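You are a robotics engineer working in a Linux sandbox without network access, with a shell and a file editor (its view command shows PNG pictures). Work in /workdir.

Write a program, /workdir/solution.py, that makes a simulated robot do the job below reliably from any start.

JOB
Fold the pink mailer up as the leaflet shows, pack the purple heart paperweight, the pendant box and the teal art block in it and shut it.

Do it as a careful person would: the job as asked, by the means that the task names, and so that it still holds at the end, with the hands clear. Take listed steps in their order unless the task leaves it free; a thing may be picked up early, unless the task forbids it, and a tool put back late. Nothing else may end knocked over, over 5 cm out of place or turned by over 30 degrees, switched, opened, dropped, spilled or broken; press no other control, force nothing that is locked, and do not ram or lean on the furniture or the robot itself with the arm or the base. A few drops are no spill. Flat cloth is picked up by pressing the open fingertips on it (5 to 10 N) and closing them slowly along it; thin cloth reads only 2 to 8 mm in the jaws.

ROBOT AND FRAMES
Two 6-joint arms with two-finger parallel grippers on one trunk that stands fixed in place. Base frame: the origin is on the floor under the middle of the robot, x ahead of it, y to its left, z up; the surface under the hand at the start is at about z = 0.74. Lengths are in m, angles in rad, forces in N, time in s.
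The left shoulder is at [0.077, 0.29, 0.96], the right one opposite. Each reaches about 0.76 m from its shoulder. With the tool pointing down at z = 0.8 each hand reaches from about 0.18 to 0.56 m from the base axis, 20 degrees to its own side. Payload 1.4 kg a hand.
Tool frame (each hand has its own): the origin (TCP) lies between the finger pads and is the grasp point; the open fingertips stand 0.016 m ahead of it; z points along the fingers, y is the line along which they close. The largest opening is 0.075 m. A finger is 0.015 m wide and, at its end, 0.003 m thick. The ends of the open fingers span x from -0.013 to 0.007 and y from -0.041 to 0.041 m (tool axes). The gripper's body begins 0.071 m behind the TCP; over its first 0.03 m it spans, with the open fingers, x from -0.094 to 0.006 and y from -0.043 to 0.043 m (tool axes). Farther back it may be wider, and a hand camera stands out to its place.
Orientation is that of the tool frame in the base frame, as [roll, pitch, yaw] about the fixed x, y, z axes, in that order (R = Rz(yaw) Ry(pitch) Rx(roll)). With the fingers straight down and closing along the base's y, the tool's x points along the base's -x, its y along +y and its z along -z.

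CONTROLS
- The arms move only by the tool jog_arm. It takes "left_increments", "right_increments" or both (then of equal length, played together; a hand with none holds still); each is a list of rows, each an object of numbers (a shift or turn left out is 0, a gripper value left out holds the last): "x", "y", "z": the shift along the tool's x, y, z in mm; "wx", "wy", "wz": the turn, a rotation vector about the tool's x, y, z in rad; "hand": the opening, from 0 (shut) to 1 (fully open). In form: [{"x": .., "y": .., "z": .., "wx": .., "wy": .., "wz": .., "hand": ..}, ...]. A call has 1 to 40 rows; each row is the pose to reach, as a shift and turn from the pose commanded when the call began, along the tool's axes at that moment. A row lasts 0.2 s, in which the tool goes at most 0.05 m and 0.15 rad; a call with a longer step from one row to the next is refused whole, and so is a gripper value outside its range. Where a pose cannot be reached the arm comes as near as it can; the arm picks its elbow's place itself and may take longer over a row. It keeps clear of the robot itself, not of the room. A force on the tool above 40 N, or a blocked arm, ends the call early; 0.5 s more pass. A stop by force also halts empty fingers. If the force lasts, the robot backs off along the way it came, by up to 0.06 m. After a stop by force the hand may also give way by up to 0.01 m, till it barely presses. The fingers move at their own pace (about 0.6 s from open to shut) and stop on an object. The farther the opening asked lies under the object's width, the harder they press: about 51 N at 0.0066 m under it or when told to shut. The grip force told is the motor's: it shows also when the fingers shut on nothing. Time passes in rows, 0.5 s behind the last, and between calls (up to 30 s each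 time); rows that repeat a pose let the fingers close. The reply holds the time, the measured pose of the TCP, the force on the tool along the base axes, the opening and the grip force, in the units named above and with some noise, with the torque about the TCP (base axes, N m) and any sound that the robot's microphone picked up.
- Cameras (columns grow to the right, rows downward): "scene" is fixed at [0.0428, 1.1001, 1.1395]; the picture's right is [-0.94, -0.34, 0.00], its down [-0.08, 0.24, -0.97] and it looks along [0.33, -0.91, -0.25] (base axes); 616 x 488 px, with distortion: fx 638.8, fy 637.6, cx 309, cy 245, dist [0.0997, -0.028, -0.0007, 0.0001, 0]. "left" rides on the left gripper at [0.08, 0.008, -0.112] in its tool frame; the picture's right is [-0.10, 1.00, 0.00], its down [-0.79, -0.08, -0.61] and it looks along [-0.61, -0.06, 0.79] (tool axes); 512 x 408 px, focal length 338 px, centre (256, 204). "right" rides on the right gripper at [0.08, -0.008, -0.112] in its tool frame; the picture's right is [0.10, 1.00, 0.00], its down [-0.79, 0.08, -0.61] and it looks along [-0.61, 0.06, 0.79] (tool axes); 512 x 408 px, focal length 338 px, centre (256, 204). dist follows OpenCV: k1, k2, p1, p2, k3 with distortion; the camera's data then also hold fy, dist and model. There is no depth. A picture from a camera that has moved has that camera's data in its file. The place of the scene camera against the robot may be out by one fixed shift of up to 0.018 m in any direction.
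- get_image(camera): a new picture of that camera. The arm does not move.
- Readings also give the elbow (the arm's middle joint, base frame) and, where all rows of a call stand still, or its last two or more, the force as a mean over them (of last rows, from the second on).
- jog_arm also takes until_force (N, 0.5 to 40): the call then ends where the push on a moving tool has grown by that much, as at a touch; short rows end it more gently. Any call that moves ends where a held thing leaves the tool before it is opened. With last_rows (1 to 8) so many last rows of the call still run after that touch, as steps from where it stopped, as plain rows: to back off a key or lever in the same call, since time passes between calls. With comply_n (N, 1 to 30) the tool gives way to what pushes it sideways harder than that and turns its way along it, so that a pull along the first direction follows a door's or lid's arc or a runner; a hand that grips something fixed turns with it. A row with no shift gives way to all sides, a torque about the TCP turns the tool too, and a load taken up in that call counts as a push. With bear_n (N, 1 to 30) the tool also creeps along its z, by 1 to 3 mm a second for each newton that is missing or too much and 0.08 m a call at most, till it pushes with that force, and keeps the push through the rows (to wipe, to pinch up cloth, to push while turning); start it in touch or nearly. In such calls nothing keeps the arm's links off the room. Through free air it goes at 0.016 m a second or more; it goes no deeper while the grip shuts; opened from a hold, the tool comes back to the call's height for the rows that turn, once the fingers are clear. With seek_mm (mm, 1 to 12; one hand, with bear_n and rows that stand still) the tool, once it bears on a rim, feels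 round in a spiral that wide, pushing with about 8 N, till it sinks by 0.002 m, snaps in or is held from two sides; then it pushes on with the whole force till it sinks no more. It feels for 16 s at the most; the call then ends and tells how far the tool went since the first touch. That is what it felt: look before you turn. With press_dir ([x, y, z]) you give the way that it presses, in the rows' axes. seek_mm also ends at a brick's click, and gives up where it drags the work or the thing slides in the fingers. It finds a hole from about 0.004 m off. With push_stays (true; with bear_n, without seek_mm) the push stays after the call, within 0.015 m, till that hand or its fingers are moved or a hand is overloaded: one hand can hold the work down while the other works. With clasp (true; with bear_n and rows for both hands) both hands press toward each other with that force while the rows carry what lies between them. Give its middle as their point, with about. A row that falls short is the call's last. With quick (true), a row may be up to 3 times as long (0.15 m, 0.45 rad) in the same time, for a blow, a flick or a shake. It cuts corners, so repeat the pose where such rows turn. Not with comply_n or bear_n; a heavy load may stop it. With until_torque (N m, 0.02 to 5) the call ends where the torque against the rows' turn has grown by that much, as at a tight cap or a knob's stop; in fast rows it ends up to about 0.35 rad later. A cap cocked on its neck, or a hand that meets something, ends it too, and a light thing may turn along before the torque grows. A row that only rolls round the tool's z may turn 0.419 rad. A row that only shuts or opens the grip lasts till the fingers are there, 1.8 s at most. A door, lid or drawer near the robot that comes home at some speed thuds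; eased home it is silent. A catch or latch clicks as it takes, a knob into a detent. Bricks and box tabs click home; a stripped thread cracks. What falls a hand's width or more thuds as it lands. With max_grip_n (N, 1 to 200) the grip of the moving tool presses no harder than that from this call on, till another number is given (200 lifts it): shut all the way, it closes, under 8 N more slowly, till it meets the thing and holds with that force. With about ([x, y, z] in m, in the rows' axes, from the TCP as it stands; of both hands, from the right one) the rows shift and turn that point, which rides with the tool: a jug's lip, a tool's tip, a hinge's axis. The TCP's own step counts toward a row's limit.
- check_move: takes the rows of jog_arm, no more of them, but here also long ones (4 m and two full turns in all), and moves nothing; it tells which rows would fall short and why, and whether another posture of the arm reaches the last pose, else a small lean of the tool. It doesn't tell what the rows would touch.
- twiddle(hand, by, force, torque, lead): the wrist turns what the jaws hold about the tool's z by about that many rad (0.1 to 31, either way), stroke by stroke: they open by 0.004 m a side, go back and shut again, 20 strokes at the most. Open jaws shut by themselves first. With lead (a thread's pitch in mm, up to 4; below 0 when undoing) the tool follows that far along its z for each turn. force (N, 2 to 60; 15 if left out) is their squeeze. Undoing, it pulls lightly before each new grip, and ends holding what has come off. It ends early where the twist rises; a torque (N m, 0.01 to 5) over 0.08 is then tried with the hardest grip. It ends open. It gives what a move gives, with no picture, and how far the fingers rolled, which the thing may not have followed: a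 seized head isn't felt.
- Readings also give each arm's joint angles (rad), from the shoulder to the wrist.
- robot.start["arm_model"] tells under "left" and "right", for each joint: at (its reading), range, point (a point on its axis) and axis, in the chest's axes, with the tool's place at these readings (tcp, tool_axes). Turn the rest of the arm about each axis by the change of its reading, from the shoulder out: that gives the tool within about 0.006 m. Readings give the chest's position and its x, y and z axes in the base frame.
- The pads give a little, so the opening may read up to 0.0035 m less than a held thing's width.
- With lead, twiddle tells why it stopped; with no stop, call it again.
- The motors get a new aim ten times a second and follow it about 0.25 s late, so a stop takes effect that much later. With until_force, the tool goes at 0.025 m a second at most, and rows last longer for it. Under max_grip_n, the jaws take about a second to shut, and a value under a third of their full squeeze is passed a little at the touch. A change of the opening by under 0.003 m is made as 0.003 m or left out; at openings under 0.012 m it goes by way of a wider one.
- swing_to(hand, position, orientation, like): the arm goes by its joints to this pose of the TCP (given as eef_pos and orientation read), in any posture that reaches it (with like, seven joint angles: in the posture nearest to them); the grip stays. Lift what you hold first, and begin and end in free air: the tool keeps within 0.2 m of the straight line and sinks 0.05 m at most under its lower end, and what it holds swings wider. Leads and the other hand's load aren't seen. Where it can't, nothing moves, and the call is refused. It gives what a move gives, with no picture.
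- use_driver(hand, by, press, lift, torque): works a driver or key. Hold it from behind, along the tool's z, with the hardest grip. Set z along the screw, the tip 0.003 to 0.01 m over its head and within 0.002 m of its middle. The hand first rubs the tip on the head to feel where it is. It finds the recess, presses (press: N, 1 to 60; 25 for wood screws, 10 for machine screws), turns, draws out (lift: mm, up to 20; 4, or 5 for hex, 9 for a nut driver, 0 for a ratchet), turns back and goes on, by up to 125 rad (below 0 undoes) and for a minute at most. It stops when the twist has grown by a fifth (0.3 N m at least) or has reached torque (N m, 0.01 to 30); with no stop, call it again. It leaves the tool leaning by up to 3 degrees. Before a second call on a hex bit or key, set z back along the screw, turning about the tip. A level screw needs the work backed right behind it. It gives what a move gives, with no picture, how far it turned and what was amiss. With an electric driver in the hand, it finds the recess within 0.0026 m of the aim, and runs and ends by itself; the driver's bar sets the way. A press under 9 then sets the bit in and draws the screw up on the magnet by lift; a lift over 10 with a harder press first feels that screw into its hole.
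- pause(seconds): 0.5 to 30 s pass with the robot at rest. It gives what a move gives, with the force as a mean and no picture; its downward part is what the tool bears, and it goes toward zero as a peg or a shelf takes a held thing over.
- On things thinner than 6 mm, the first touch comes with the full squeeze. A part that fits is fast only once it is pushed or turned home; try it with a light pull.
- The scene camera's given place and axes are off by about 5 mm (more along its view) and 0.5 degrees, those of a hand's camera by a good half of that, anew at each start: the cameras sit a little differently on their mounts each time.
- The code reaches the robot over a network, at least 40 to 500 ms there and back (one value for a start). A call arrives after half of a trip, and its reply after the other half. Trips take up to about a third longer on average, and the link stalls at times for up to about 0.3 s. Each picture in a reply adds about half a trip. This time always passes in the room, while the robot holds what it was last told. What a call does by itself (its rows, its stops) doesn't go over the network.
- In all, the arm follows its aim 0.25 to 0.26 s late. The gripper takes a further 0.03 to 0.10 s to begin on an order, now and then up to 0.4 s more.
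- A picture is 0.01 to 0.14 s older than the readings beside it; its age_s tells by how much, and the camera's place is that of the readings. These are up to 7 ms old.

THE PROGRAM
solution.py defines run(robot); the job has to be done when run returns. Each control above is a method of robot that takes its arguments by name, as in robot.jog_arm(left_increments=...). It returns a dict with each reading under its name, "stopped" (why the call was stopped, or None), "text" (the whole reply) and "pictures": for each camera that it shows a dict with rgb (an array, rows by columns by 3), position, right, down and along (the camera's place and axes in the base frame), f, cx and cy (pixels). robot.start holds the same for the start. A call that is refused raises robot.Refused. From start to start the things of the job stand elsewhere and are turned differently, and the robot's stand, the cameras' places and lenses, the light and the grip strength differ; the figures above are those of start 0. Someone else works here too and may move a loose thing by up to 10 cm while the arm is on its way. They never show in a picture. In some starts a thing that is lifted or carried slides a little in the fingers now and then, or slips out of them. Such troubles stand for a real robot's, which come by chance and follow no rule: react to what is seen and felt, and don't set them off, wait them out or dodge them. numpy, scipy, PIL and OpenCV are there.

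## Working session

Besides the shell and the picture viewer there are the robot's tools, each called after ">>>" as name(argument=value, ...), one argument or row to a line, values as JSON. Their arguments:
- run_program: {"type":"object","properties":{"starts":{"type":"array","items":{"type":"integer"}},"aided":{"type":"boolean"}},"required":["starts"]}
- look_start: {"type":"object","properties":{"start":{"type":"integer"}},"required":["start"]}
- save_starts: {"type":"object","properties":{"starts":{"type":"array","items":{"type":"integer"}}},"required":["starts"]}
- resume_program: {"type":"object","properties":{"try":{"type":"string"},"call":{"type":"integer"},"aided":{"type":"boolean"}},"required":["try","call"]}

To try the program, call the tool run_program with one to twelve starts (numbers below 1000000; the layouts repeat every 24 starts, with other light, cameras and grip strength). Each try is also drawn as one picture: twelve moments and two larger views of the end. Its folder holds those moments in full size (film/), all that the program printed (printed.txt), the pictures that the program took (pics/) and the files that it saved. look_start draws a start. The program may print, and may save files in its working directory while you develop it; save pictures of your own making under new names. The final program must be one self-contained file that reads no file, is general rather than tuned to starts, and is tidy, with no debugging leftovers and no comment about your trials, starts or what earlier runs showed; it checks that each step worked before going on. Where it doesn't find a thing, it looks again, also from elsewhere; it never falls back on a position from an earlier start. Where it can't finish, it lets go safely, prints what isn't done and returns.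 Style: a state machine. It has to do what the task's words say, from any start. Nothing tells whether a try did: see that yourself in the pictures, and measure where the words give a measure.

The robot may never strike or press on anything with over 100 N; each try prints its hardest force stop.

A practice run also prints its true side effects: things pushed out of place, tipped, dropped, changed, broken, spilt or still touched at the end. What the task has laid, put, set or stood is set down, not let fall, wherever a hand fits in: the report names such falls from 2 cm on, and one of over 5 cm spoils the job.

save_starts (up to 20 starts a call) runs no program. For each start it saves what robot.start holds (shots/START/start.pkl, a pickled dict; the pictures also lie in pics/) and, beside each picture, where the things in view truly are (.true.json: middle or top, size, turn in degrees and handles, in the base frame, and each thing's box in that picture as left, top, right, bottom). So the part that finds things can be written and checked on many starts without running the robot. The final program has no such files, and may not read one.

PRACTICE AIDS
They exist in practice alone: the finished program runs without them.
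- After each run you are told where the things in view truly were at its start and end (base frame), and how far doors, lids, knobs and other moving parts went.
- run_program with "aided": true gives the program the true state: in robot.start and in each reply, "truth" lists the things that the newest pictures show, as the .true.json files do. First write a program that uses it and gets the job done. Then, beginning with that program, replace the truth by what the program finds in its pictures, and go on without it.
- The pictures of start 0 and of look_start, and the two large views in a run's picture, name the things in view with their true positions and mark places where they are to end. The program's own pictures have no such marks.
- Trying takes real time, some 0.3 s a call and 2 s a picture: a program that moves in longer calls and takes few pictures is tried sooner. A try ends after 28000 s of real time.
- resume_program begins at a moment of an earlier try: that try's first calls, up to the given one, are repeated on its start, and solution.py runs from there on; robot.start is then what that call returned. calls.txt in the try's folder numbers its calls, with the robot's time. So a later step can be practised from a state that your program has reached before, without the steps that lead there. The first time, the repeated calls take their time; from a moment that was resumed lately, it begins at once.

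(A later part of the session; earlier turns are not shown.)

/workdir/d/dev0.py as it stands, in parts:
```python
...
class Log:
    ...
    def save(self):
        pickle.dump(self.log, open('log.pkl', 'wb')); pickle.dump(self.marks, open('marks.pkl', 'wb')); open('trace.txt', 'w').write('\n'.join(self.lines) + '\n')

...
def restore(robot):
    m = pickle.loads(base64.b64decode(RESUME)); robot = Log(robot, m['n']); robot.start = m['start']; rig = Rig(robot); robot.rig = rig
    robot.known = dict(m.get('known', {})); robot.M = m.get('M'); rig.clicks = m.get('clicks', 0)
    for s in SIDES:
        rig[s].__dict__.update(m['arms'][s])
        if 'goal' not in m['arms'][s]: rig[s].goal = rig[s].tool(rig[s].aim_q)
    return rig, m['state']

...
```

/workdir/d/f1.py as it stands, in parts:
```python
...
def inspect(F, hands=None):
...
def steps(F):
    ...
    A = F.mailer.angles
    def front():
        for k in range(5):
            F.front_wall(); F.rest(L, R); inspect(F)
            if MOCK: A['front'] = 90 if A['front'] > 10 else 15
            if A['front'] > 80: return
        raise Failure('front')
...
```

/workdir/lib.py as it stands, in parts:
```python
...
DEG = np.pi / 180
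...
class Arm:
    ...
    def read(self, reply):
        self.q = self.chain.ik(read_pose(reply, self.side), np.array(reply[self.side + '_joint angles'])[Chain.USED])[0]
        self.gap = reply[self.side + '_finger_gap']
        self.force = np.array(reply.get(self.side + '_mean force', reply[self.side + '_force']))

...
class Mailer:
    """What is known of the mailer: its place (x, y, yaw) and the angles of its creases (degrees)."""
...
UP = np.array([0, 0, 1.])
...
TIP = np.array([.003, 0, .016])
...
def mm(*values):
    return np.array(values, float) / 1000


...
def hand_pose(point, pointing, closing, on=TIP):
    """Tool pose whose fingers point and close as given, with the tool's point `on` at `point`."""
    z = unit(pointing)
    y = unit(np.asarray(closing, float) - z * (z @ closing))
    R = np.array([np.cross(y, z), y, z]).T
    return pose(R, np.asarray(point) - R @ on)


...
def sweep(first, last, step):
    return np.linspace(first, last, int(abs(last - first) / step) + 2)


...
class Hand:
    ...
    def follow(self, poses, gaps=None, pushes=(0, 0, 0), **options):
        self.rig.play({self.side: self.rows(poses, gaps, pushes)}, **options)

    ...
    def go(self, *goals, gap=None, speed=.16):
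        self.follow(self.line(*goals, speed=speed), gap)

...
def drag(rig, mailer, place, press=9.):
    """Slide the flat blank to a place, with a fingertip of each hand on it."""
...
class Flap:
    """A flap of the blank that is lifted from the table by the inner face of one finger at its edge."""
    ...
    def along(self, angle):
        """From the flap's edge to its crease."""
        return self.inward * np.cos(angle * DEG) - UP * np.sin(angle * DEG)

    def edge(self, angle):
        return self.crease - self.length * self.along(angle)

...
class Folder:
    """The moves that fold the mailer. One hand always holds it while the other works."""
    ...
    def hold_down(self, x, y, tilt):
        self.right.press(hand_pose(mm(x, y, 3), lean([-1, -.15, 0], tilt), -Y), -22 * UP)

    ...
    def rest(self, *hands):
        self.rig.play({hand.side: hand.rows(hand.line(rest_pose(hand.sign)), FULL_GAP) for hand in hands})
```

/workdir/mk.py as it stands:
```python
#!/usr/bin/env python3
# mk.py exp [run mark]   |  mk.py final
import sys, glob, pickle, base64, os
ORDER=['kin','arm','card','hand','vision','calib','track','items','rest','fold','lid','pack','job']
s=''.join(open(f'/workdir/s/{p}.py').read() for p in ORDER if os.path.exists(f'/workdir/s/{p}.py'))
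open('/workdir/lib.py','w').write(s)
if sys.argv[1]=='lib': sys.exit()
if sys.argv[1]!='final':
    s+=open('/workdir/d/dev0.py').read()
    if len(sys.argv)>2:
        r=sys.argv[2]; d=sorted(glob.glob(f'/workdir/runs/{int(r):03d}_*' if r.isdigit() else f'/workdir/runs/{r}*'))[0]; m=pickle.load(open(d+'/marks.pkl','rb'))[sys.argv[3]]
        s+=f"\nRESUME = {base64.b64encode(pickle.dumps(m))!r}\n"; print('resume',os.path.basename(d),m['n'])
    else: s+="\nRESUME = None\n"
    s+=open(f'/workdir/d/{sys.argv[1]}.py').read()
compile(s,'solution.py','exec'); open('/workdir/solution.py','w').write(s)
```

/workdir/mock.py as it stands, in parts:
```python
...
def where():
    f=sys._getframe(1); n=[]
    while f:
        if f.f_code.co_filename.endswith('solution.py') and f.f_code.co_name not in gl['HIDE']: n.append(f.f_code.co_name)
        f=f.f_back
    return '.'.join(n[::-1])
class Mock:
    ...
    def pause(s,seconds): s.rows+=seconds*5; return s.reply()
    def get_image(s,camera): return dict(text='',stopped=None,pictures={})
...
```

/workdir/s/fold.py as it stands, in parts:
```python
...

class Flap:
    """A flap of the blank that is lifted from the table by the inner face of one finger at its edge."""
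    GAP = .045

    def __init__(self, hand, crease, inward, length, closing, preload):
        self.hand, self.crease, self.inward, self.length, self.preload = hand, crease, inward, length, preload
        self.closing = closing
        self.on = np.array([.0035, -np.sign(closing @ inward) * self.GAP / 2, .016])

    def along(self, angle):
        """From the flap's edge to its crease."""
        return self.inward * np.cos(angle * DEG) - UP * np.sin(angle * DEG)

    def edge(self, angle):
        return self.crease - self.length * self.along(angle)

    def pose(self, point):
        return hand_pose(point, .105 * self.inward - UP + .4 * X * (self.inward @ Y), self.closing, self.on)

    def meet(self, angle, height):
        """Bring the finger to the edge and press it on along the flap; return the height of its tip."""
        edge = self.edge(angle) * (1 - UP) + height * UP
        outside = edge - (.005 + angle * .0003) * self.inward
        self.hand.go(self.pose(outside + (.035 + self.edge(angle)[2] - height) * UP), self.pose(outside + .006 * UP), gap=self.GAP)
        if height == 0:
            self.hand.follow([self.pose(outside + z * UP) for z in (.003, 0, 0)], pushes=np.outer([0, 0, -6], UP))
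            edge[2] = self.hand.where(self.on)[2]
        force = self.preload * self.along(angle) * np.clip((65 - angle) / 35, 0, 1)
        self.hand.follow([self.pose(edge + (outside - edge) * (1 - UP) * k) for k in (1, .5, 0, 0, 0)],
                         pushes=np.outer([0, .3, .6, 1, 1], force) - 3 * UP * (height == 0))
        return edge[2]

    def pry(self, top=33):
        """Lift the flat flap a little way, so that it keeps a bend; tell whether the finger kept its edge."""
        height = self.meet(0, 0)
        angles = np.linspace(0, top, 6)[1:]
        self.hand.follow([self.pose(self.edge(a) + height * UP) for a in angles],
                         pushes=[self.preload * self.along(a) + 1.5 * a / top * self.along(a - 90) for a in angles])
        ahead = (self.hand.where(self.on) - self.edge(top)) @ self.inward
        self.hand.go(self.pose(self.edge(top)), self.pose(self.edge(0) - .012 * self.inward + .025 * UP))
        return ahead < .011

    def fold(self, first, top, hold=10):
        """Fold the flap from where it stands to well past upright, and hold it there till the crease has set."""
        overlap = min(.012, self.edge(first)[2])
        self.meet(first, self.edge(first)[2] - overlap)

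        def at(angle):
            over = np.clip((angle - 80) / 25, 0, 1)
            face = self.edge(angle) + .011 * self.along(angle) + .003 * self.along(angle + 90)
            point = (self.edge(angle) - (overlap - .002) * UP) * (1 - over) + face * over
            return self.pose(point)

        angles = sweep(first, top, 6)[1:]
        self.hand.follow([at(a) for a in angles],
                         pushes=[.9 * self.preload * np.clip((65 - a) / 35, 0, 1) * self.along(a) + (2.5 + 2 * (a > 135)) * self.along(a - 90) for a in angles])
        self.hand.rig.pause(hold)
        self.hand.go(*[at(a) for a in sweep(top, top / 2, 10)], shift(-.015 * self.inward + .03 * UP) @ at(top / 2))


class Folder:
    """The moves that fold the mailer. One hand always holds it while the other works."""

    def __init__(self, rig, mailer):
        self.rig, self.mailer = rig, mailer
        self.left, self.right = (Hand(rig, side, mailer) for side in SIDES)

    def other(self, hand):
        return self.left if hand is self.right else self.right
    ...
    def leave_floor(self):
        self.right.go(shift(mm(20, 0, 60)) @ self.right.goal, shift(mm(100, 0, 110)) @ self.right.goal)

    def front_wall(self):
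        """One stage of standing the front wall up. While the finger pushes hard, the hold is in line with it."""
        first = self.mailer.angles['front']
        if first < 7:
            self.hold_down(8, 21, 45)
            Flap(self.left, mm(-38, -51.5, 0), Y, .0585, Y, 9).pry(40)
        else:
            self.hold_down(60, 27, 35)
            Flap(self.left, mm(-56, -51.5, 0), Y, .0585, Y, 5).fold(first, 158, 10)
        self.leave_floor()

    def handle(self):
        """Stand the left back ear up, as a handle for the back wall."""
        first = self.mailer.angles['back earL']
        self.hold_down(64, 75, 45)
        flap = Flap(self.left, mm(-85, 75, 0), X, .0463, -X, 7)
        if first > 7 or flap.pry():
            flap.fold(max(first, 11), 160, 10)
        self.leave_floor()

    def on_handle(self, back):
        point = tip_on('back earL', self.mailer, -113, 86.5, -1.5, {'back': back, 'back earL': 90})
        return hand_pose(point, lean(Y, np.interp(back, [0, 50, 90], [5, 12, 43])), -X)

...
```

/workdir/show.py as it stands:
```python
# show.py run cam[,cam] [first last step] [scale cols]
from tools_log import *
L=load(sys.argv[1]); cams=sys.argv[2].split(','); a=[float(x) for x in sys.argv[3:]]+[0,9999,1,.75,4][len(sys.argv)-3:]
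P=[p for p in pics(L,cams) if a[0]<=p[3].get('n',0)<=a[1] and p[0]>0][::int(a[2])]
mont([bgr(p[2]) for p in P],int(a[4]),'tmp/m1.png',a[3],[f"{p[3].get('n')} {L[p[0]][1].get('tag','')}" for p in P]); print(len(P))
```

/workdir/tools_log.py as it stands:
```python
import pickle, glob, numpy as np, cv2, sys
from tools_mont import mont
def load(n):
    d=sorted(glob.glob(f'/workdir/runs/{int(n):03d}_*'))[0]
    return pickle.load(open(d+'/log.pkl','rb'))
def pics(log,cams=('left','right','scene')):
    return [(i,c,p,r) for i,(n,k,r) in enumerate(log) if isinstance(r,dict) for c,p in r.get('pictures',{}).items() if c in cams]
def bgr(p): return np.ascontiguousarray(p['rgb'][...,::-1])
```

>>> resume_program(
  try="045_start0",
  call=49,
  aided=true,
)

```text
start 0: the program ran to its end; ended at 160 s after 69 calls; force stops 1, the hardest at 40 N; side effects: mailer is still touched; picture: runs/047_start0/film.png
truly, at the start (base frame, m): pink mailer middle [0.405, -0.06, 0.741], turned -68.0 degrees; purple heart paperweight middle [0.484, 0.293, 0.748], turned 101.0 degrees; pink mailer inside top [0.408, -0.058, 0.743], turned -68.0 degrees; pendant box middle [0.691, 0.121, 0.748], turned 87.0 degrees; teal art block middle [0.436, -0.408, 0.748], turned 35.0 degrees; pink mailer front wall middle [0.33, -0.089, 0.741], turned to 0.0 degrees (shut 90.0, open 0.0); pink mailer right front ear middle [0.371, -0.189, 0.741], turned to -0.0 degrees (shut 90.0, open 0.0); pink mailer left inner wall middle [0.337, 0.109, 0.741], turned to -0.0 degrees (shut 90.0, open 0.0); pink mailer left wall top middle [0.349, 0.08, 0.741], turned to -0.0 degrees (shut 90.0, open 0.0); pink mailer left outer wall middle [0.361, 0.05, 0.741], turned to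 -0.0 degrees (shut 90.0, open 0.0); pink mailer left front ear middle [0.291, 0.011, 0.741], turned to -0.0 degrees (shut 90.0, open 0.0); pink mailer right outer wall middle [0.448, -0.169, 0.741], turned to -0.0 degrees (shut 90.0, open 0.0); pink mailer right wall top middle [0.46, -0.199, 0.741], turned to -0.0 degrees (shut 90.0, open 0.0); pink mailer left back ear middle [0.438, 0.069, 0.741], turned to 0.0 degrees (shut 90.0, open 0.0); pink mailer right inner wall middle [0.472, -0.228, 0.741], turned to -0.0 degrees (shut 90.0, open 0.0); pink mailer back wall middle [0.479, -0.03, 0.741], turned to -0.0 degrees (shut 90.0, open 0.0)
truly, at the end (base frame, m): pink mailer middle [0.395, -0.003, 0.741], turned -86.0 degrees; purple heart paperweight middle [0.484, 0.293, 0.748], turned 101.0 degrees; pink mailer inside top [0.399, -0.003, 0.743], turned -86.0 degrees; pendant box middle [0.691, 0.121, 0.748], turned 87.0 degrees; pink mailer front wall middle [0.315, -0.008, 0.742], turned to 0.1 degrees (shut 90.0, open 0.0); pink mailer back wall middle [0.476, 0.002, 0.742], turned to 0.1 degrees (shut 90.0, open 0.0); pink mailer left front ear middle [0.31, 0.099, 0.742], turned to 0.1 degrees (shut 90.0, open 0.0); pink mailer right outer wall middle [0.402, -0.12, 0.742], turned to 0.6 degrees (shut 90.0, open 0.0); pink mailer right back ear middle [0.481, -0.106, 0.742], turned to 0.4 degrees (shut 90.0, open 0.0); pink mailer left outer wall middle [0.388, 0.114, 0.742], turned to 0.3 degrees (shut 90.0, open 0.0); pink mailer right front ear middle [0.323, -0.115, 0.742], turned to 0.2 degrees (shut 90.0, open 0.0); pink mailer right wall top middle [0.404, -0.153, 0.742], turned to 0.8 degrees (shut 90.0, open 0.0); pink mailer left back ear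 middle [0.467, 0.109, 0.742], turned to 0.3 degrees (shut 90.0, open 0.0); pink mailer left wall top middle [0.386, 0.146, 0.742], turned to 0.8 degrees (shut 90.0, open 0.0); pink mailer lid middle [0.554, 0.007, 0.742], turned to -0.1 degrees (shut 90.0, open 0.0); pink mailer left inner wall middle [0.384, 0.178, 0.743], turned to -0.0 degrees (shut 90.0, open 0.0)
truly, parts that move: pink mailer front wall turns from 90 (shut) to 0 (open) degrees: 0 at the start, 0 to 0.4 on the way, 0.1 at the end; pink mailer right front ear turns from 90 (shut) to 0 (open) degrees: -0 at the start, -0 to 0.2 on the way, 0.2 at the end; pink mailer left inner wall turns from 90 (shut) to 0 (open) degrees: -0 at the start, -0 to -0 on the way, -0 at the end; pink mailer left wall top turns from 90 (shut) to 0 (open) degrees: -0 at the start, -0 to 1.1 on the way, 0.8 at the end; pink mailer left outer wall turns from 90 (shut) to 0 (open) degrees: -0 at the start, -0 to 0.3 on the way, 0.3 at the end; pink mailer left front ear turns from 90 (shut) to 0 (open) degrees: -0 at the start, -0 to 0.1 on the way, 0.1 at the end; pink mailer right outer wall turns from 90 (shut) to 0 (open) degrees: -0 at the start, -0 to 0.6 on the way, 0.6 at the end; pink mailer right wall top turns from 90 (shut) to 0 (open) degrees: -0 at the start, -0 to 1.1 on the way, 0.8 at the end
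64  (0.393, -0.005, -85.0, 0)
79  (0.393, -0.004, -86.0, 0)
94  (0.394, -0.004, -86.0, 0)
109  (0.395, -0.003, -86.0, 0)
STOP 117 front.front_wall.pry stopped in row 4 (right hand): the force on the tool passed its limit at 40 N (the reading
FAILED stopped in row 4 (right hand): the force on the tool passed its limit at 40 N (the readings are from after the stop); the commanded pose is now the measured one
```

```bash
cd /workdir; grep -v '\.go \|look' runs/047*/trace.txt | cut -c1-160; ./py show.py 47 scene 50 64 1 1 2
```

```text
  51    63 front.front_wall.hold_down.press |  |r [ 8 15  1] d[ 0 -6 -2] g0.0
  53    67 front.front_wall.pry.meet |  |l [-40 -92   2] d[-2  0  0] g44.9
  55    69 front.front_wall.pry.meet |  |l [-40 -84   3] d[-2  4  1] g45.8
  57    71 front.front_wall.pry |  M=393,-5,-85,t0 |l [-35 -44  45] d[ 4 30  5] g44.9
  61    79 front.rest |  |l [-165  -70  214] d[ 0  0 -1] g75.0 |r [165 -70 214] d[ 0  0 -1] g74.8
  64     0 front.inspect | 
  66    85 front.front_wall.hold_down.press |  |r [ 9 16  1] d[ 1 -5 -2] g0.0
  68    89 front.front_wall.pry.meet |  |l [-40 -93   2] d[-2 -1  0] g44.9
  70    91 front.front_wall.pry.meet |  |l [-40 -83   3] d[-2  4  0] g45.8
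  72    93 front.front_wall.pry |  M=393,-4,-86,t0 |l [-34 -45  45] d[ 4 29  5] g44.9
  76   101 front.rest |  |l [-165  -70  213] d[ 0  0 -2] g75.0 |r [164 -69 213] d[-1  1 -2] g75.0
  79     0 front.inspect | 
  81   107 front.front_wall.hold_down.press |  |r [ 8 15  1] d[ 0 -6 -2] g0.0
  83   111 front.front_wall.pry.meet |  |l [-40 -92   2] d[-2  1  0] g44.9
  85   114 front.front_wall.pry.meet |  |l [-40 -83   3] d[-2  4  1] g45.8
  87   116 front.front_wall.pry |  M=394,-4,-86,t0 |l [-35 -44  44] d[ 3 30  5] g44.9
  91   123 front.rest |  |l [-164  -70  213] d[ 1  0 -2] g75.0 |r [164 -69 214] d[-1  1 -1] g74.8
  94     0 front.inspect | 
  96   129 front.front_wall.hold_down.press |  |r [ 8 15  1] d[ 0 -6 -2] g0.0
  98   134 front.front_wall.pry.meet |  |l [-40 -92   1] d[-1  0 -1] g44.9
 100   136 front.front_wall.pry.meet |  |l [-39 -84   2] d[-1  4  0] g45.8
 102   138 front.front_wall.pry |  M=395,-3,-86,t0 |l [-34 -43  44] d[ 4 31  5] g44.9
 106   145 front.rest |  |l [-165  -70  213] d[ 0  0 -2] g75.0 |r [164 -69 215] d[-1  1  0] g75.0
 109     0 front.inspect | 
 111   151 front.front_wall.hold_down.press |  |r [ 9 15  1] d[ 1 -6 -2] g0.0
 113   156 front.front_wall.pry.meet |  |l [-41 -93   2] d[-2  0 -1] g44.9
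 115   158 front.front_wall.pry.meet |  |l [-41 -84   2] d[-2  3  1] g45.8
 117   160 front.front_wall.pry |  STOP stopped in row 4 (right hand): the force on the tool passed its limit at 40 N (the readings are from after the stop); th
      # FAILED stopped in row 4 (right hand): the force on the tool passed its limit at 40 N (the readings are from after the stop); the commanded pose is now t
4
```

View /workdir/tmp/m1.png

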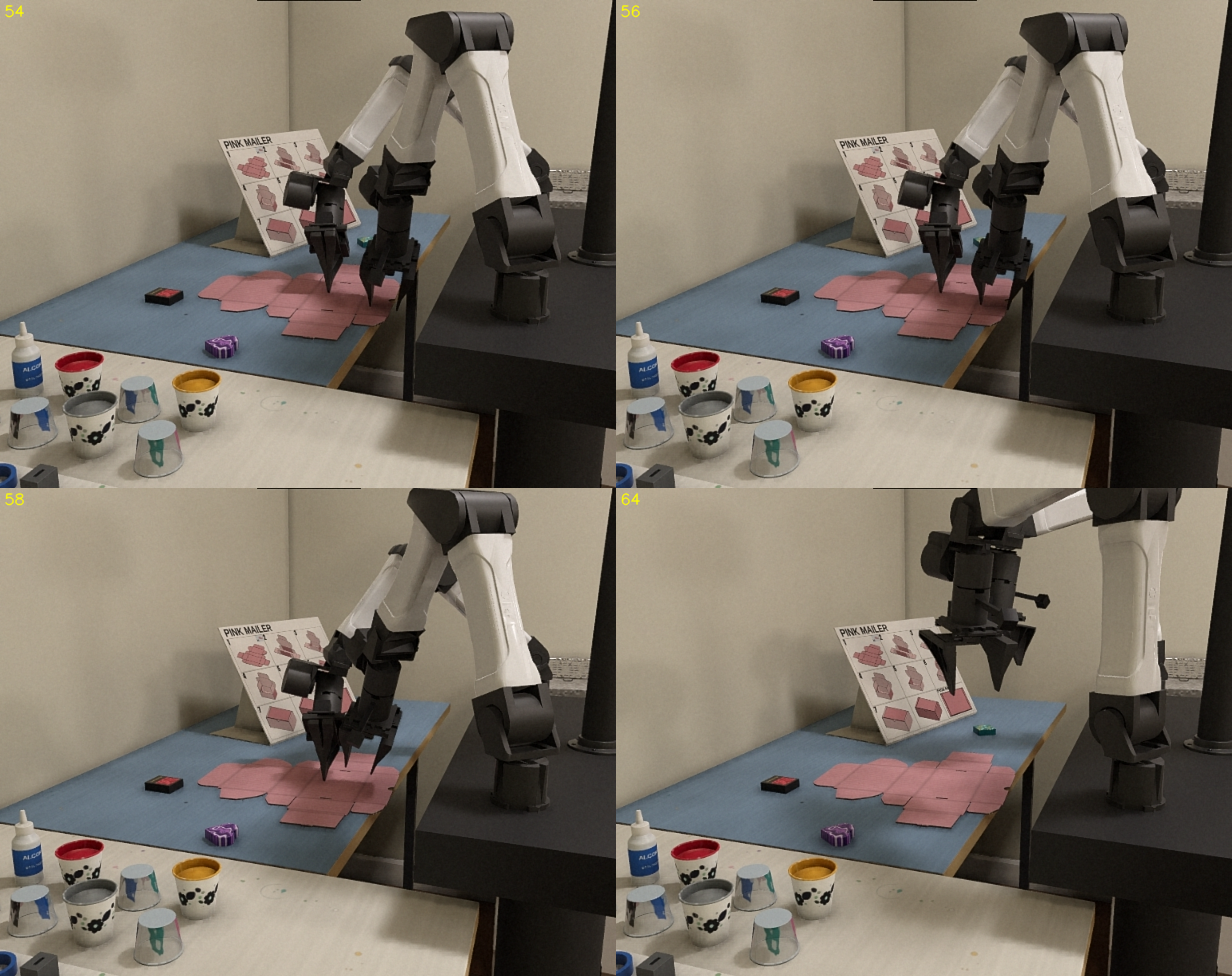

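```bash
cd /workdir; cat > d/f2.py <<'EOF'

MOCK = False
def run(robot):
    rig, st = restore(robot)
    F = Folder(rig, Mailer(st['place'], st.get('angles'))); L = rig.robot; L.mailer = F.mailer; h = F.left
    try:
        F.hold_down(12, 12, 45); L.get_image(camera='scene'); M0 = L.M; p0 = F.mailer.place.copy()
        V = [(lam, aside, P, down) for aside in (.1, .4) for lam, P, down in ((6, 9, 3), (6, 5, 3), (0, 9, 3), (0, 5, 3), (-6, 9, 3), (-6, 5, 3), (15, 9, 3), (6, 9, 0), (-12, 7, 3))]
        for lam, aside, P, down in V:
            if L.M: F.mailer.place = p0 + (np.array(L.M[:3]) - M0[:3]) * [1, 1, DEG]
            gap = .045 if lam > 3 else .0
            gap = .03 if lam > 3 else .07
            f = Flap(h, mm(-45, -51.5, 0), Y, .0585, Y, P)
            if lam <= 3: gap = .045; f.crease = mm(-45, -51.5, 0)
            on = np.array([.0035, -gap / 2, .016])
            def pz(p): return hand_pose(p, np.tan(lam * DEG) * Y - UP + aside * X, Y, on)
            if lam <= 3:
                gap = 0.; on = np.array([.0035, .0015, .016])
                def pz(p): return hand_pose(p, np.tan((lam + 12) * DEG) * Y - UP + aside * X, Y, on)
            e = f.edge(0); out = e - .005 * Y
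            h.go(pz(out + .025 * UP), pz(out + .006 * UP), gap=gap)
            h.follow([pz(out + z * UP) for z in (.003, 0, 0)], pushes=np.outer([0, 0, -6], UP)); z = h.where(on)[2]
            h.follow([pz(e + z * UP - .005 * k * Y) for k in (1, .5, 0, 0, 0)], pushes=np.outer([0, .3, .6, 1, 1], P * Y) - down * UP)
            w = h.where(on); res = []
            for a in (3, 7, 11):
                h.follow([pz(f.edge(a) + z * UP)] * 2, pushes=P * f.along(a) + 1.5 * UP)
                res.append(f"F={L.known.get('F', 0):.1f} y={h.where(on)[1] * 1e3:.0f} z={h.where(on)[2] * 1e3:.1f}")
                if h.where(on)[1] > -.096: break
            h.go(pz(f.edge(8)), pz(e - .012 * Y + .025 * UP))
            print((lam, aside, P, down), f'z0={z*1e3:.1f} pre y={w[1]*1e3:.1f} z={w[2]*1e3:.1f}', ' | '.join(res), 'rest', L.known.get('F'), L.M)
    except Failure as e: print('FAILED', e)
    finally:
        rig.robot.save()
EOF
./py mk.py f2 45 front; ./py mock.py 2>&1 | grep '!' | sort | uniq -c
```

```text
resume 045_start0 49
      1   ! go {'arms finger-palm': 22}
```

>>> resume_program(
  try="045_start0",
  call=49,
  aided=true,
)

```text
start 0: the program ran to its end; ended at 238 s after 127 calls; force stops 0; side effects: mailer is still touched; picture: runs/048_start0/film.png
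truly, at the start (base frame, m): pink mailer middle [0.405, -0.06, 0.741], turned -68.0 degrees; purple heart paperweight middle [0.484, 0.293, 0.748], turned 101.0 degrees; pink mailer inside top [0.408, -0.058, 0.743], turned -68.0 degrees; pendant box middle [0.691, 0.121, 0.748], turned 87.0 degrees; teal art block middle [0.436, -0.408, 0.748], turned 35.0 degrees; pink mailer front wall middle [0.33, -0.089, 0.741], turned to 0.0 degrees (shut 90.0, open 0.0); pink mailer right front ear middle [0.371, -0.189, 0.741], turned to -0.0 degrees (shut 90.0, open 0.0); pink mailer left inner wall middle [0.337, 0.109, 0.741], turned to -0.0 degrees (shut 90.0, open 0.0); pink mailer left wall top middle [0.349, 0.08, 0.741], turned to -0.0 degrees (shut 90.0, open 0.0); pink mailer left outer wall middle [0.361, 0.05, 0.741], turned to -0.0 degrees (shut 90.0, open 0.0); pink mailer left front ear middle [0.291, 0.011, 0.741], turned to -0.0 degrees (shut 90.0, open 0.0); pink mailer right outer wall middle [0.448, -0.169, 0.741], turned to -0.0 degrees (shut 90.0, open 0.0); pink mailer right wall top middle [0.46, -0.199, 0.741], turned to -0.0 degrees (shut 90.0, open 0.0); pink mailer left back ear middle [0.438, 0.069, 0.741], turned to 0.0 degrees (shut 90.0, open 0.0); pink mailer right inner wall middle [0.472, -0.228, 0.741], turned to -0.0 degrees (shut 90.0, open 0.0); pink mailer back wall middle [0.479, -0.03, 0.741], turned to -0.0 degrees (shut 90.0, open 0.0)
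truly, at the end (base frame, m): pink mailer middle [0.399, -0.003, 0.741], turned -88.0 degrees; purple heart paperweight middle [0.484, 0.293, 0.748], turned 101.0 degrees; pink mailer inside top [0.403, -0.003, 0.743], turned -88.0 degrees; pendant box middle [0.691, 0.121, 0.748], turned 87.0 degrees; teal art block middle [0.436, -0.408, 0.748], turned 35.0 degrees; pink mailer back wall middle [0.48, 0.0, 0.742], turned to 0.1 degrees (shut 90.0, open 0.0); pink mailer front wall middle [0.319, -0.007, 0.742], turned to 0.8 degrees (shut 90.0, open 0.0); pink mailer left front ear middle [0.316, 0.101, 0.742], turned to 0.1 degrees (shut 90.0, open 0.0); pink mailer right outer wall middle [0.403, -0.121, 0.742], turned to 0.6 degrees (shut 90.0, open 0.0); pink mailer right back ear middle [0.482, -0.108, 0.742], turned to 0.3 degrees (shut 90.0, open 0.0); pink mailer right front ear middle [0.324, -0.114, 0.742], turned to 0.3 degrees (shut 90.0, open 0.0); pink mailer right wall top middle [0.405, -0.153, 0.742], turned to 0.8 degrees (shut 90.0, open 0.0); pink mailer left outer wall middle [0.394, 0.114, 0.742], turned to 0.2 degrees (shut 90.0, open 0.0); pink mailer left back ear middle [0.474, 0.107, 0.742], turned to 0.2 degrees (shut 90.0, open 0.0); pink mailer lid middle [0.558, 0.003, 0.742], turned to -0.1 degrees (shut 90.0, open 0.0); pink mailer left wall top middle [0.393, 0.146, 0.742], turned to 0.8 degrees (shut 90.0, open 0.0)
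truly, parts that move: pink mailer front wall turns from 90 (shut) to 0 (open) degrees: 0 at the start, 0 to 11.4 on the way, 0.8 at the end; pink mailer right front ear turns from 90 (shut) to 0 (open) degrees: -0 at the start, -0 to 0.3 on the way, 0.3 at the end; pink mailer left inner wall turns from 90 (shut) to 0 (open) degrees: -0 at the start, -0 to -0 on the way, -0 at the end; pink mailer left wall top turns from 90 (shut) to 0 (open) degrees: -0 at the start, -0 to 1.1 on the way, 0.8 at the end; pink mailer left outer wall turns from 90 (shut) to 0 (open) degrees: -0 at the start, -0 to 0.2 on the way, 0.2 at the end; pink mailer left front ear turns from 90 (shut) to 0 (open) degrees: -0 at the start, -0 to 0.1 on the way, 0.1 at the end; pink mailer right outer wall turns from 90 (shut) to 0 (open) degrees: -0 at the start, -0 to 0.7 on the way, 0.6 at the end; pink mailer right wall top turns from 90 (shut) to 0 (open) degrees: -0 at the start, -0 to 1.1 on the way, 0.8 at the end
(6, 0.1, 9, 3) z0=-0.2 pre y=-106.2 z=0.2 F=3.1 y=-106 z=3.4 | F=6.3 y=-106 z=6.6 | F=9.2 y=-105 z=9.5 rest 0.2 (0.392, -0.005, -85.0, 0)
(6, 0.1, 5, 3) z0=0.4 pre y=-105.9 z=0.8 F=3.4 y=-106 z=4.4 | F=5.9 y=-106 z=7.1 | F=0.3 y=-94 z=13.4 rest 0.3 (0.392, -0.005, -85.0, 0)
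(0, 0.1, 9, 3) z0=-2.7 pre y=-106.9 z=-2.2 F=3.9 y=-107 z=1.0 | F=6.5 y=-106 z=4.0 | F=10.0 y=-106 z=7.5 rest 0.0 (0.393, -0.005, -85.0, 0)
(0, 0.1, 5, 3) z0=-4.3 pre y=-106.2 z=-4.2 F=2.8 y=-106 z=-1.2 | F=6.3 y=-106 z=2.2 | F=10.0 y=-106 z=5.9 rest 0.3 (0.393, -0.004, -85.0, 0)
(-6, 0.1, 9, 3) z0=-2.9 pre y=-107.0 z=-2.2 F=3.2 y=-106 z=0.3 | F=6.4 y=-106 z=3.9 | F=9.1 y=-106 z=6.4 rest 0.2 (0.394, -0.004, -86.0, 0)
(-6, 0.1, 5, 3) z0=-2.6 pre y=-107.0 z=-2.3 F=3.1 y=-107 z=0.8 | F=5.9 y=-107 z=3.5 | F=9.1 y=-106 z=6.8 rest 0.1 (0.394, -0.004, -86.0, 0)
(15, 0.1, 9, 3) z0=-3.3 pre y=-106.0 z=-2.2 F=3.7 y=-106 z=1.4 | F=7.2 y=-106 z=4.9 | F=9.4 y=-105 z=7.1 rest 0.0 (0.394, -0.004, -86.0, 0)
(6, 0.1, 9, 0) z0=0.2 pre y=-106.3 z=1.9 F=1.8 y=-106 z=3.5 | F=5.0 y=-106 z=6.9 | F=7.9 y=-105 z=9.7 rest 0.0 (0.395, -0.004, -86.0, 0)
(-12, 0.1, 7, 3) z0=-2.7 pre y=-108.3 z=-2.3 F=3.0 y=-108 z=0.1 | F=7.3 y=-107 z=4.6 | F=10.0 y=-107 z=7.2 rest 0.9 (0.395, -0.004, -86.0, 0)
(6, 0.4, 9, 3) z0=0.9 pre y=-106.5 z=1.5 F=2.5 y=-107 z=4.1 | F=6.0 y=-106 z=7.8 | F=9.8 y=-106 z=11.3 rest 0.0 (0.396, -0.004, -87.0, 0)
(6, 0.4, 5, 3) z0=0.8 pre y=-107.2 z=2.1 F=2.3 y=-108 z=3.7 | F=5.6 y=-107 z=7.3 | F=0.4 y=-90 z=15.6 rest 0.4 (0.396, -0.004, -87.0, 0)
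(0, 0.4, 9, 3) z0=-3.7 pre y=-108.6 z=-3.3 F=2.7 y=-109 z=-0.7 | F=6.1 y=-108 z=2.7 | F=9.3 y=-108 z=6.3 rest 1.1 (0.396, -0.004, -87.0, 0)
(0, 0.4, 5, 3) z0=-4.6 pre y=-106.8 z=-4.4 F=3.6 y=-107 z=-1.8 | F=7.3 y=-107 z=2.5 | F=11.4 y=-107 z=6.3 rest 0.3 (0.396, -0.004, -87.0, 0)
(-6, 0.4, 9, 3) z0=-4.4 pre y=-106.7 z=-4.4 F=3.7 y=-107 z=-0.8 | F=7.4 y=-107 z=2.9 | F=11.0 y=-106 z=6.5 rest 0.3 (0.398, -0.004, -87.0, 0)
(-6, 0.4, 5, 3) z0=-3.6 pre y=-107.5 z=-4.3 F=2.9 y=-108 z=-1.1 | F=6.5 y=-107 z=2.4 | F=10.5 y=-107 z=6.3 rest 0.5 (0.398, -0.004, -87.0, 0)
(15, 0.4, 9, 3) z0=-2.3 pre y=-106.8 z=-0.7 F=2.1 y=-107 z=1.6 | F=5.9 y=-107 z=5.5 | F=9.0 y=-106 z=8.5 rest 0.6 (0.398, -0.004, -87.0, 0)
(6, 0.4, 9, 0) z0=0.9 pre y=-73.9 z=11.4 F=0.0 y=-68 z=15.6 rest 0.0 (0.399, -0.003, -88.0, 0)
(-12, 0.4, 7, 3) z0=-3.0 pre y=-109.6 z=-3.8 F=3.6 y=-110 z=0.2 | F=6.6 y=-109 z=3.4 | F=10.1 y=-108 z=6.9 rest 0.8 (0.399, -0.003, -88.0, 0)
```

```bash
cd /workdir; cat > d/f2.py <<'EOF'

MOCK = False
def run(robot):
    rig, st = restore(robot)
    F = Folder(rig, Mailer(st['place'], st.get('angles'))); L = rig.robot; L.mailer = F.mailer; h = F.left
    try:
        L.get_image(camera='scene'); M0 = L.M; p0 = F.mailer.place.copy()
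        def upd():
            if L.M: F.mailer.place = p0 + (np.array(L.M[:3]) - M0[:3]) * [1, 1, DEG]
        drag(rig, F.mailer, [.44, 0, -90 * DEG]); F.rest(F.left, F.right); L.get_image(camera='scene'); upd()
        F.hold_down(12, 12, 45); L.get_image(camera='scene')
        V = [(gap, lam, aside, P, down) for aside in (.1, .4) for gap, lam, P, down in ((0, 12, 9, 3), (0, 6, 9, 3), (0, 0, 9, 3), (0, 6, 6, 3), (0, 20, 9, 3), (0, 30, 9, 3), (.035, 12, 9, 3), (.035, 12, 6, 3), (.03, 20, 9, 3), (.07, 6, 9, 3), (0, 6, 9, 5))]
        for gap, lam, aside, P, down in V:
            upd()
            f = Flap(h, mm(-45, -51.5, 0), Y, .0585, Y, P)
            on = np.array([.0035, -gap / 2 if gap else .0015, .016])
            def pz(p): return hand_pose(p, np.tan(lam * DEG) * Y - UP + aside * X, Y, on)
            e = f.edge(0); out = e - .003 * Y
            h.go(pz(out + .025 * UP), pz(out + .006 * UP), gap=gap)
            h.follow([pz(out + z * UP) for z in (.003, 0, 0)], pushes=np.outer([0, 0, -6], UP)); z = h.where(on)[2]
            h.follow([pz(e + z * UP - .003 * k * Y) for k in (1, .5, 0, 0, 0)], pushes=np.outer([0, .3, .6, 1, 1], P * Y) - down * UP)
            w = h.where(on); res = []
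            for a in (3, 7, 11):
                h.follow([pz(f.edge(a) + z * UP)] * 2, pushes=P * f.along(a) + 1.5 * UP)
                res.append(f"F={L.known.get('F', 0):.1f} y={h.where(on)[1] * 1e3:.0f} z={h.where(on)[2] * 1e3:.1f}")
                if h.where(on)[1] > -.098: break
            h.go(pz(f.edge(8)), pz(e - .012 * Y + .025 * UP))
            print((gap, lam, aside, P, down), f'z0={z*1e3:.1f} pre y={w[1]*1e3:.1f} z={w[2]*1e3:.1f}', ' | '.join(res), 'rest', L.known.get('F'))
    except Failure as e: print('FAILED', e)
    finally:
        rig.robot.save()
EOF
./py mk.py f2 45 front; ./py mock.py 2>&1 | grep '!\|FAIL' | sort | uniq -c
```

```text
resume 045_start0 49
      1   !  {'arms finger-finger': 0}
      3   !  {'arms finger-finger': 1}
      1   !  {'arms finger-finger': 2, 'arms finger-palm': 1}
      1   !  {'arms finger-palm': 0}
      1   !  {'arms finger-palm': 1, 'arms finger-finger': 1}
      2   !  {'arms finger-palm': 1}
      1   !  {'arms finger-palm': 2}
      1   ! go {'arms finger-finger': 1, 'arms finger-palm': 1}
      1   ! go {'arms finger-finger': 1}
      1   ! go {'arms finger-palm': 1}
      1   ! go {'arms finger-palm': 2}
      1   ! go {'arms j5-fore': 18}
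```

>>> resume_program(
  try="045_start0",
  call=49,
  aided=true,
)

```text
start 0: the program ran to its end; ended at 276 s after 148 calls; force stops 0; side effects: mailer is still touched; picture: runs/049_start0/film.png
truly, at the start (base frame, m): pink mailer middle [0.405, -0.06, 0.741], turned -68.0 degrees; purple heart paperweight middle [0.484, 0.293, 0.748], turned 101.0 degrees; pink mailer inside top [0.408, -0.058, 0.743], turned -68.0 degrees; pendant box middle [0.691, 0.121, 0.748], turned 87.0 degrees; teal art block middle [0.436, -0.408, 0.748], turned 35.0 degrees; pink mailer front wall middle [0.33, -0.089, 0.741], turned to 0.0 degrees (shut 90.0, open 0.0); pink mailer right front ear middle [0.371, -0.189, 0.741], turned to -0.0 degrees (shut 90.0, open 0.0); pink mailer left inner wall middle [0.337, 0.109, 0.741], turned to -0.0 degrees (shut 90.0, open 0.0); pink mailer left wall top middle [0.349, 0.08, 0.741], turned to -0.0 degrees (shut 90.0, open 0.0); pink mailer left outer wall middle [0.361, 0.05, 0.741], turned to -0.0 degrees (shut 90.0, open 0.0); pink mailer left front ear middle [0.291, 0.011, 0.741], turned to -0.0 degrees (shut 90.0, open 0.0); pink mailer right outer wall middle [0.448, -0.169, 0.741], turned to -0.0 degrees (shut 90.0, open 0.0); pink mailer right wall top middle [0.46, -0.199, 0.741], turned to -0.0 degrees (shut 90.0, open 0.0); pink mailer left back ear middle [0.438, 0.069, 0.741], turned to 0.0 degrees (shut 90.0, open 0.0); pink mailer right inner wall middle [0.472, -0.228, 0.741], turned to -0.0 degrees (shut 90.0, open 0.0); pink mailer back wall middle [0.479, -0.03, 0.741], turned to -0.0 degrees (shut 90.0, open 0.0)
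truly, at the end (base frame, m): pink mailer middle [0.438, 0.005, 0.741], turned -89.0 degrees; purple heart paperweight middle [0.484, 0.293, 0.748], turned 101.0 degrees; pink mailer inside top [0.442, 0.005, 0.743], turned -89.0 degrees; pendant box middle [0.691, 0.121, 0.748], turned 87.0 degrees; pink mailer back wall middle [0.519, 0.006, 0.742], turned to 0.1 degrees (shut 90.0, open 0.0); pink mailer front wall middle [0.358, 0.003, 0.741], turned to 0.0 degrees (shut 90.0, open 0.0); pink mailer left front ear middle [0.357, 0.111, 0.742], turned to 0.1 degrees (shut 90.0, open 0.0); pink mailer right outer wall middle [0.44, -0.113, 0.742], turned to 0.4 degrees (shut 90.0, open 0.0); pink mailer right back ear middle [0.519, -0.101, 0.742], turned to 0.2 degrees (shut 90.0, open 0.0); pink mailer right front ear middle [0.361, -0.104, 0.742], turned to 0.8 degrees (shut 90.0, open 0.0); pink mailer right wall top middle [0.441, -0.145, 0.742], turned to 0.8 degrees (shut 90.0, open 0.0); pink mailer left outer wall middle [0.436, 0.122, 0.742], turned to 0.1 degrees (shut 90.0, open 0.0); pink mailer left back ear middle [0.515, 0.113, 0.742], turned to 0.1 degrees (shut 90.0, open 0.0); pink mailer lid middle [0.597, 0.007, 0.742], turned to -0.1 degrees (shut 90.0, open 0.0); pink mailer right inner wall middle [0.441, -0.177, 0.743], turned to -0.0 degrees (shut 90.0, open 0.0); pink mailer right lid wing middle [0.599, -0.091, 0.742], turned to 0.0 degrees (shut 90.0, open 0.0)
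truly, parts that move: pink mailer front wall turns from 90 (shut) to 0 (open) degrees: 0 at the start, 0 to 11 on the way, 0 at the end; pink mailer right front ear turns from 90 (shut) to 0 (open) degrees: -0 at the start, -0 to 0.8 on the way, 0.8 at the end; pink mailer left inner wall turns from 90 (shut) to 0 (open) degrees: -0 at the start, -0 to -0 on the way, -0 at the end; pink mailer left wall top turns from 90 (shut) to 0 (open) degrees: -0 at the start, -0 to 1.1 on the way, 0.8 at the end; pink mailer left outer wall turns from 90 (shut) to 0 (open) degrees: -0 at the start, -0.1 to 0.2 on the way, 0.1 at the end; pink mailer left front ear turns from 90 (shut) to 0 (open) degrees: -0 at the start, -0 to 0.1 on the way, 0.1 at the end; pink mailer right outer wall turns from 90 (shut) to 0 (open) degrees: -0 at the start, -0.1 to 0.5 on the way, 0.4 at the end; pink mailer right wall top turns from 90 (shut) to 0 (open) degrees: -0 at the start, -0 to 1.1 on the way, 0.8 at the end
(0, 12, 0.1, 9, 3) z0=1.3 pre y=-106.5 z=2.0 F=2.6 y=-107 z=4.8 | F=6.7 y=-106 z=8.9 | F=0.0 y=-78 z=22.5 rest 0.0
(0, 6, 0.1, 9, 3) z0=1.2 pre y=-106.7 z=1.5 F=3.0 y=-107 z=4.6 | F=6.0 y=-106 z=7.5 | F=10.7 y=-105 z=12.6 rest 0.0
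(0, 0, 0.1, 9, 3) z0=0.7 pre y=-106.9 z=1.2 F=2.9 y=-107 z=4.1 | F=6.4 y=-106 z=7.7 | F=9.6 y=-106 z=10.8 rest 0.0
(0, 6, 0.1, 6, 3) z0=1.1 pre y=-106.4 z=2.6 F=3.5 y=-106 z=5.6 | F=5.7 y=-106 z=8.0 | F=0.1 y=-89 z=16.6 rest 0.1
(0, 20, 0.1, 9, 3) z0=1.7 pre y=-83.2 z=15.0 F=0.1 y=-78 z=21.6 rest 0.1
(0, 30, 0.1, 9, 3) z0=2.5 pre y=-90.9 z=15.0 F=0.1 y=-85 z=22.3 rest 0.1
(0.035, 12, 0.1, 9, 3) z0=1.3 pre y=-105.6 z=1.8 F=4.0 y=-106 z=5.6 | F=6.8 y=-105 z=8.7 | F=0.0 y=-75 z=22.2 rest 0.0
(0.035, 12, 0.1, 6, 3) z0=1.5 pre y=-105.5 z=2.0 F=3.2 y=-106 z=5.1 | F=0.9 y=-88 z=13.7 rest 0.9
(0.03, 20, 0.1, 9, 3) z0=1.9 pre y=-84.3 z=11.6 F=0.0 y=-76 z=20.5 rest 0.0
(0.07, 6, 0.1, 9, 3) z0=0.7 pre y=-106.3 z=2.5 F=2.6 y=-106 z=4.5 | F=7.5 y=-106 z=9.5 | F=8.4 y=-106 z=10.3 rest 0.0
(0, 6, 0.1, 9, 5) z0=1.0 pre y=-107.6 z=1.0 F=4.0 y=-108 z=5.5 | F=6.3 y=-107 z=7.6 | F=11.0 y=-106 z=12.2 rest 0.0
(0, 12, 0.4, 9, 3) z0=2.1 pre y=-106.1 z=2.9 F=0.1 y=-73 z=21.4 rest 0.1
(0, 6, 0.4, 9, 3) z0=1.4 pre y=-107.7 z=2.2 F=2.9 y=-108 z=5.2 | F=6.5 y=-107 z=8.7 | F=0.0 y=-71 z=24.4 rest 0.0
(0, 0, 0.4, 9, 3) z0=1.4 pre y=-107.1 z=2.8 F=3.2 y=-107 z=5.7 | F=6.7 y=-107 z=9.3 | F=9.5 y=-106 z=12.0 rest 0.0
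(0, 6, 0.4, 6, 3) z0=1.5 pre y=-106.7 z=2.6 F=3.0 y=-107 z=5.5 | F=0.9 y=-84 z=16.3 rest 0.9
(0, 20, 0.4, 9, 3) z0=2.1 pre y=-80.3 z=18.4 F=0.9 y=-73 z=26.6 rest 0.9
(0, 30, 0.4, 9, 3) z0=2.6 pre y=-87.1 z=17.7 F=0.9 y=-80 z=28.9 rest 0.9
(0.035, 12, 0.4, 9, 3) z0=2.0 pre y=-105.7 z=3.3 F=0.2 y=-71 z=19.8 rest 0.2
(0.035, 12, 0.4, 6, 3) z0=2.1 pre y=-105.8 z=3.7 F=0.0 y=-83 z=14.1 rest 0.0
(0.03, 20, 0.4, 9, 3) z0=2.4 pre y=-77.5 z=15.8 F=0.0 y=-71 z=24.8 rest 0.0
(0.07, 6, 0.4, 9, 3) z0=1.8 pre y=-106.9 z=2.5 F=2.6 y=-107 z=4.8 | F=6.1 y=-106 z=8.3 | F=0.2 y=-82 z=14.1 rest 0.2
(0, 6, 0.4, 9, 5) z0=1.5 pre y=-108.1 z=1.4 F=3.4 y=-108 z=5.2 | F=6.2 y=-108 z=8.0 | F=9.9 y=-107 z=12.0 rest 0.0
```

```bash
cd /workdir; ./py - <<'EOF'
p='/workdir/s/fold.py'; s=open(p).read()
a=s.index("class Flap:"); b=s.index("class Folder:")
s=s[:a]+'''class Flap:
    """A flap of the blank that is lifted from the table by the side of the shut fingers at its edge."""

    def __init__(self, hand, crease, inward, length, closing):
        self.hand, self.crease, self.inward, self.length, self.closing = hand, crease, inward, length, closing
        self.on = TIP + [0, np.sign(closing @ inward) * .0015, 0]

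    def along(self, angle):
        """From the flap's edge to its crease."""
        return self.inward * np.cos(angle * DEG) - UP * np.sin(angle * DEG)

    def edge(self, angle):
        return self.crease - self.length * self.along(angle)

    def pose(self, point, forward, aside):
        return hand_pose(point, forward * self.inward - UP + aside * X * (self.inward @ Y), self.closing, self.on)

    def pry(self, preload, top=30):
        """Lift the flat flap a little way by friction, so that it keeps a bend; tell whether the finger kept its edge."""
        def at(angle, outside=0., height=0.):
            return self.pose(self.edge(angle) - outside * self.inward + height * UP, -.03, .12)

        hand = self.hand
        hand.go(at(0, .005, .03), at(0, .005, .006), gap=0)
        hand.follow([at(0, .005, z) for z in (.003, 0, 0)], pushes=np.outer([0, 0, -6], UP))
        height = hand.where(self.on)[2]
        hand.follow([at(0, d, height) for d in (.005, .002, 0, 0, 0)], pushes=np.outer([0, .3, .6, 1, 1], preload * self.inward) - 5 * UP)
        kept = True
        for angles in np.linspace(0, top, 9)[1:].reshape(2, -1):
            if kept:
                hand.follow([at(a, 0, height) for a in angles], pushes=[preload * self.along(a) + 1.5 * UP for a in angles])
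                hand.rig.pause(3)
                kept = (hand.where(self.on) - self.edge(angles[-1])) @ self.inward < .011
        hand.go(hand.goal, at(0, .012, .03))
        return kept

    def fold(self, first, top, preload):
        """Fold the flap from where it stands to well past upright, and hold it there till the crease has set."""
        overlap = min(.012, self.edge(first)[2] - .001)

        def at(angle, away=(0, 0, 0)):
            over = np.clip((angle - 80) / 25, 0, 1)
            face = self.edge(angle) + .011 * self.along(angle) + .003 * self.along(angle + 90)
            point = (self.edge(angle) - overlap * UP) * (1 - over) + face * over
            return self.pose(point + away, np.interp(angle, [10, 50], [.1, .22]), .35)

        def push(angle):
            return preload * np.clip((70 - angle) / 35, 0, 1) * self.along(angle) + (2.5 + 2 * (angle > 135)) * self.along(angle - 90)

        outside = -(.008 + first * .0002) * self.inward
        self.hand.go(at(first, outside + .04 * UP), at(first, outside), gap=0)
        self.hand.follow([at(first, outside / 2)] + [at(first)] * 3, pushes=np.outer([0, .4, .8, 1], preload * self.inward))
        angles = sweep(first, top, 6)[1:]
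        self.hand.follow([at(a) for a in angles], pushes=[push(a) for a in angles])
        self.hand.rig.pause(10)
        self.hand.go(*[at(a) for a in sweep(top, 80, 10)], at(80, -.015 * self.inward + .03 * UP))


'''+s[b:]
a=s.index("    def front_wall("); b=s.index("    def on_handle(")
s=s[:a]+'''    def front_wall(self):
        """One stage of standing the front wall up. While the finger pushes hard, the hold is in line with it."""
        first = self.mailer.angles['front']
        if first < 7:
            self.hold_down(0, 20, 42)
            any(Flap(self.left, mm(-42, -51.5, 0), Y, .0585, Y).pry(9) for _ in range(2))
        else:
            self.hold_down(60, 27, 35)
            Flap(self.left, mm(-45, -51.5, 0), Y, .0585, Y).fold(first, 158, 5)
        self.leave_floor()

    def handle(self):
        """Stand the left back ear up, as a handle for the back wall."""
        first = self.mailer.angles['back earL']
        self.hold_down(60, 75, 40)
        flap = Flap(self.left, mm(-85, 75, 0), X, .0463, -X)
        if first > 7 or any(flap.pry(7) for _ in range(2)):
            flap.fold(max(first, 11), 160, 4)
        self.leave_floor()

'''+s[b:]
open(p,'w').write(s)
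p='/workdir/d/f1.py'; s=open(p).read()
s=s.replace("    def front():\n","    def front():\n        if F.mailer.place[0] < .41 and not MOCK: inspect(F); drag(F.rig, F.mailer, [.425, 0, -90 * DEG]); F.rest(L, R); inspect(F)\n")
open(p,'w').write(s)
EOF
./py mk.py f1 45 front; ./py mock.py 2>&1 | grep -v 'seat[LR]' | head -8;  ./py mock.py ff 2>&1 | grep -v '^[0-9]'
```

```text
resume 045_start0 49
  ! front.front_wall.pry.go {'arms j5-fore': 16}
  ! front.front_wall.pry {'arms j5-fore': 20}
  ! front.front_wall.pry {'arms j5-fore': 8}
  ! front.front_wall.pry.go {'arms j5-fore': 8}
  ! front.front_wall.leave_floor.go {'arms j5-fore': 21}
  ! front.rest {'arms j5-finger': 2}
  ! front.front_wall.fold {'l front~finger': 4}
  ! front.front_wall.fold {'arms finger-palm': 1}
time 262.6 calls 315
```

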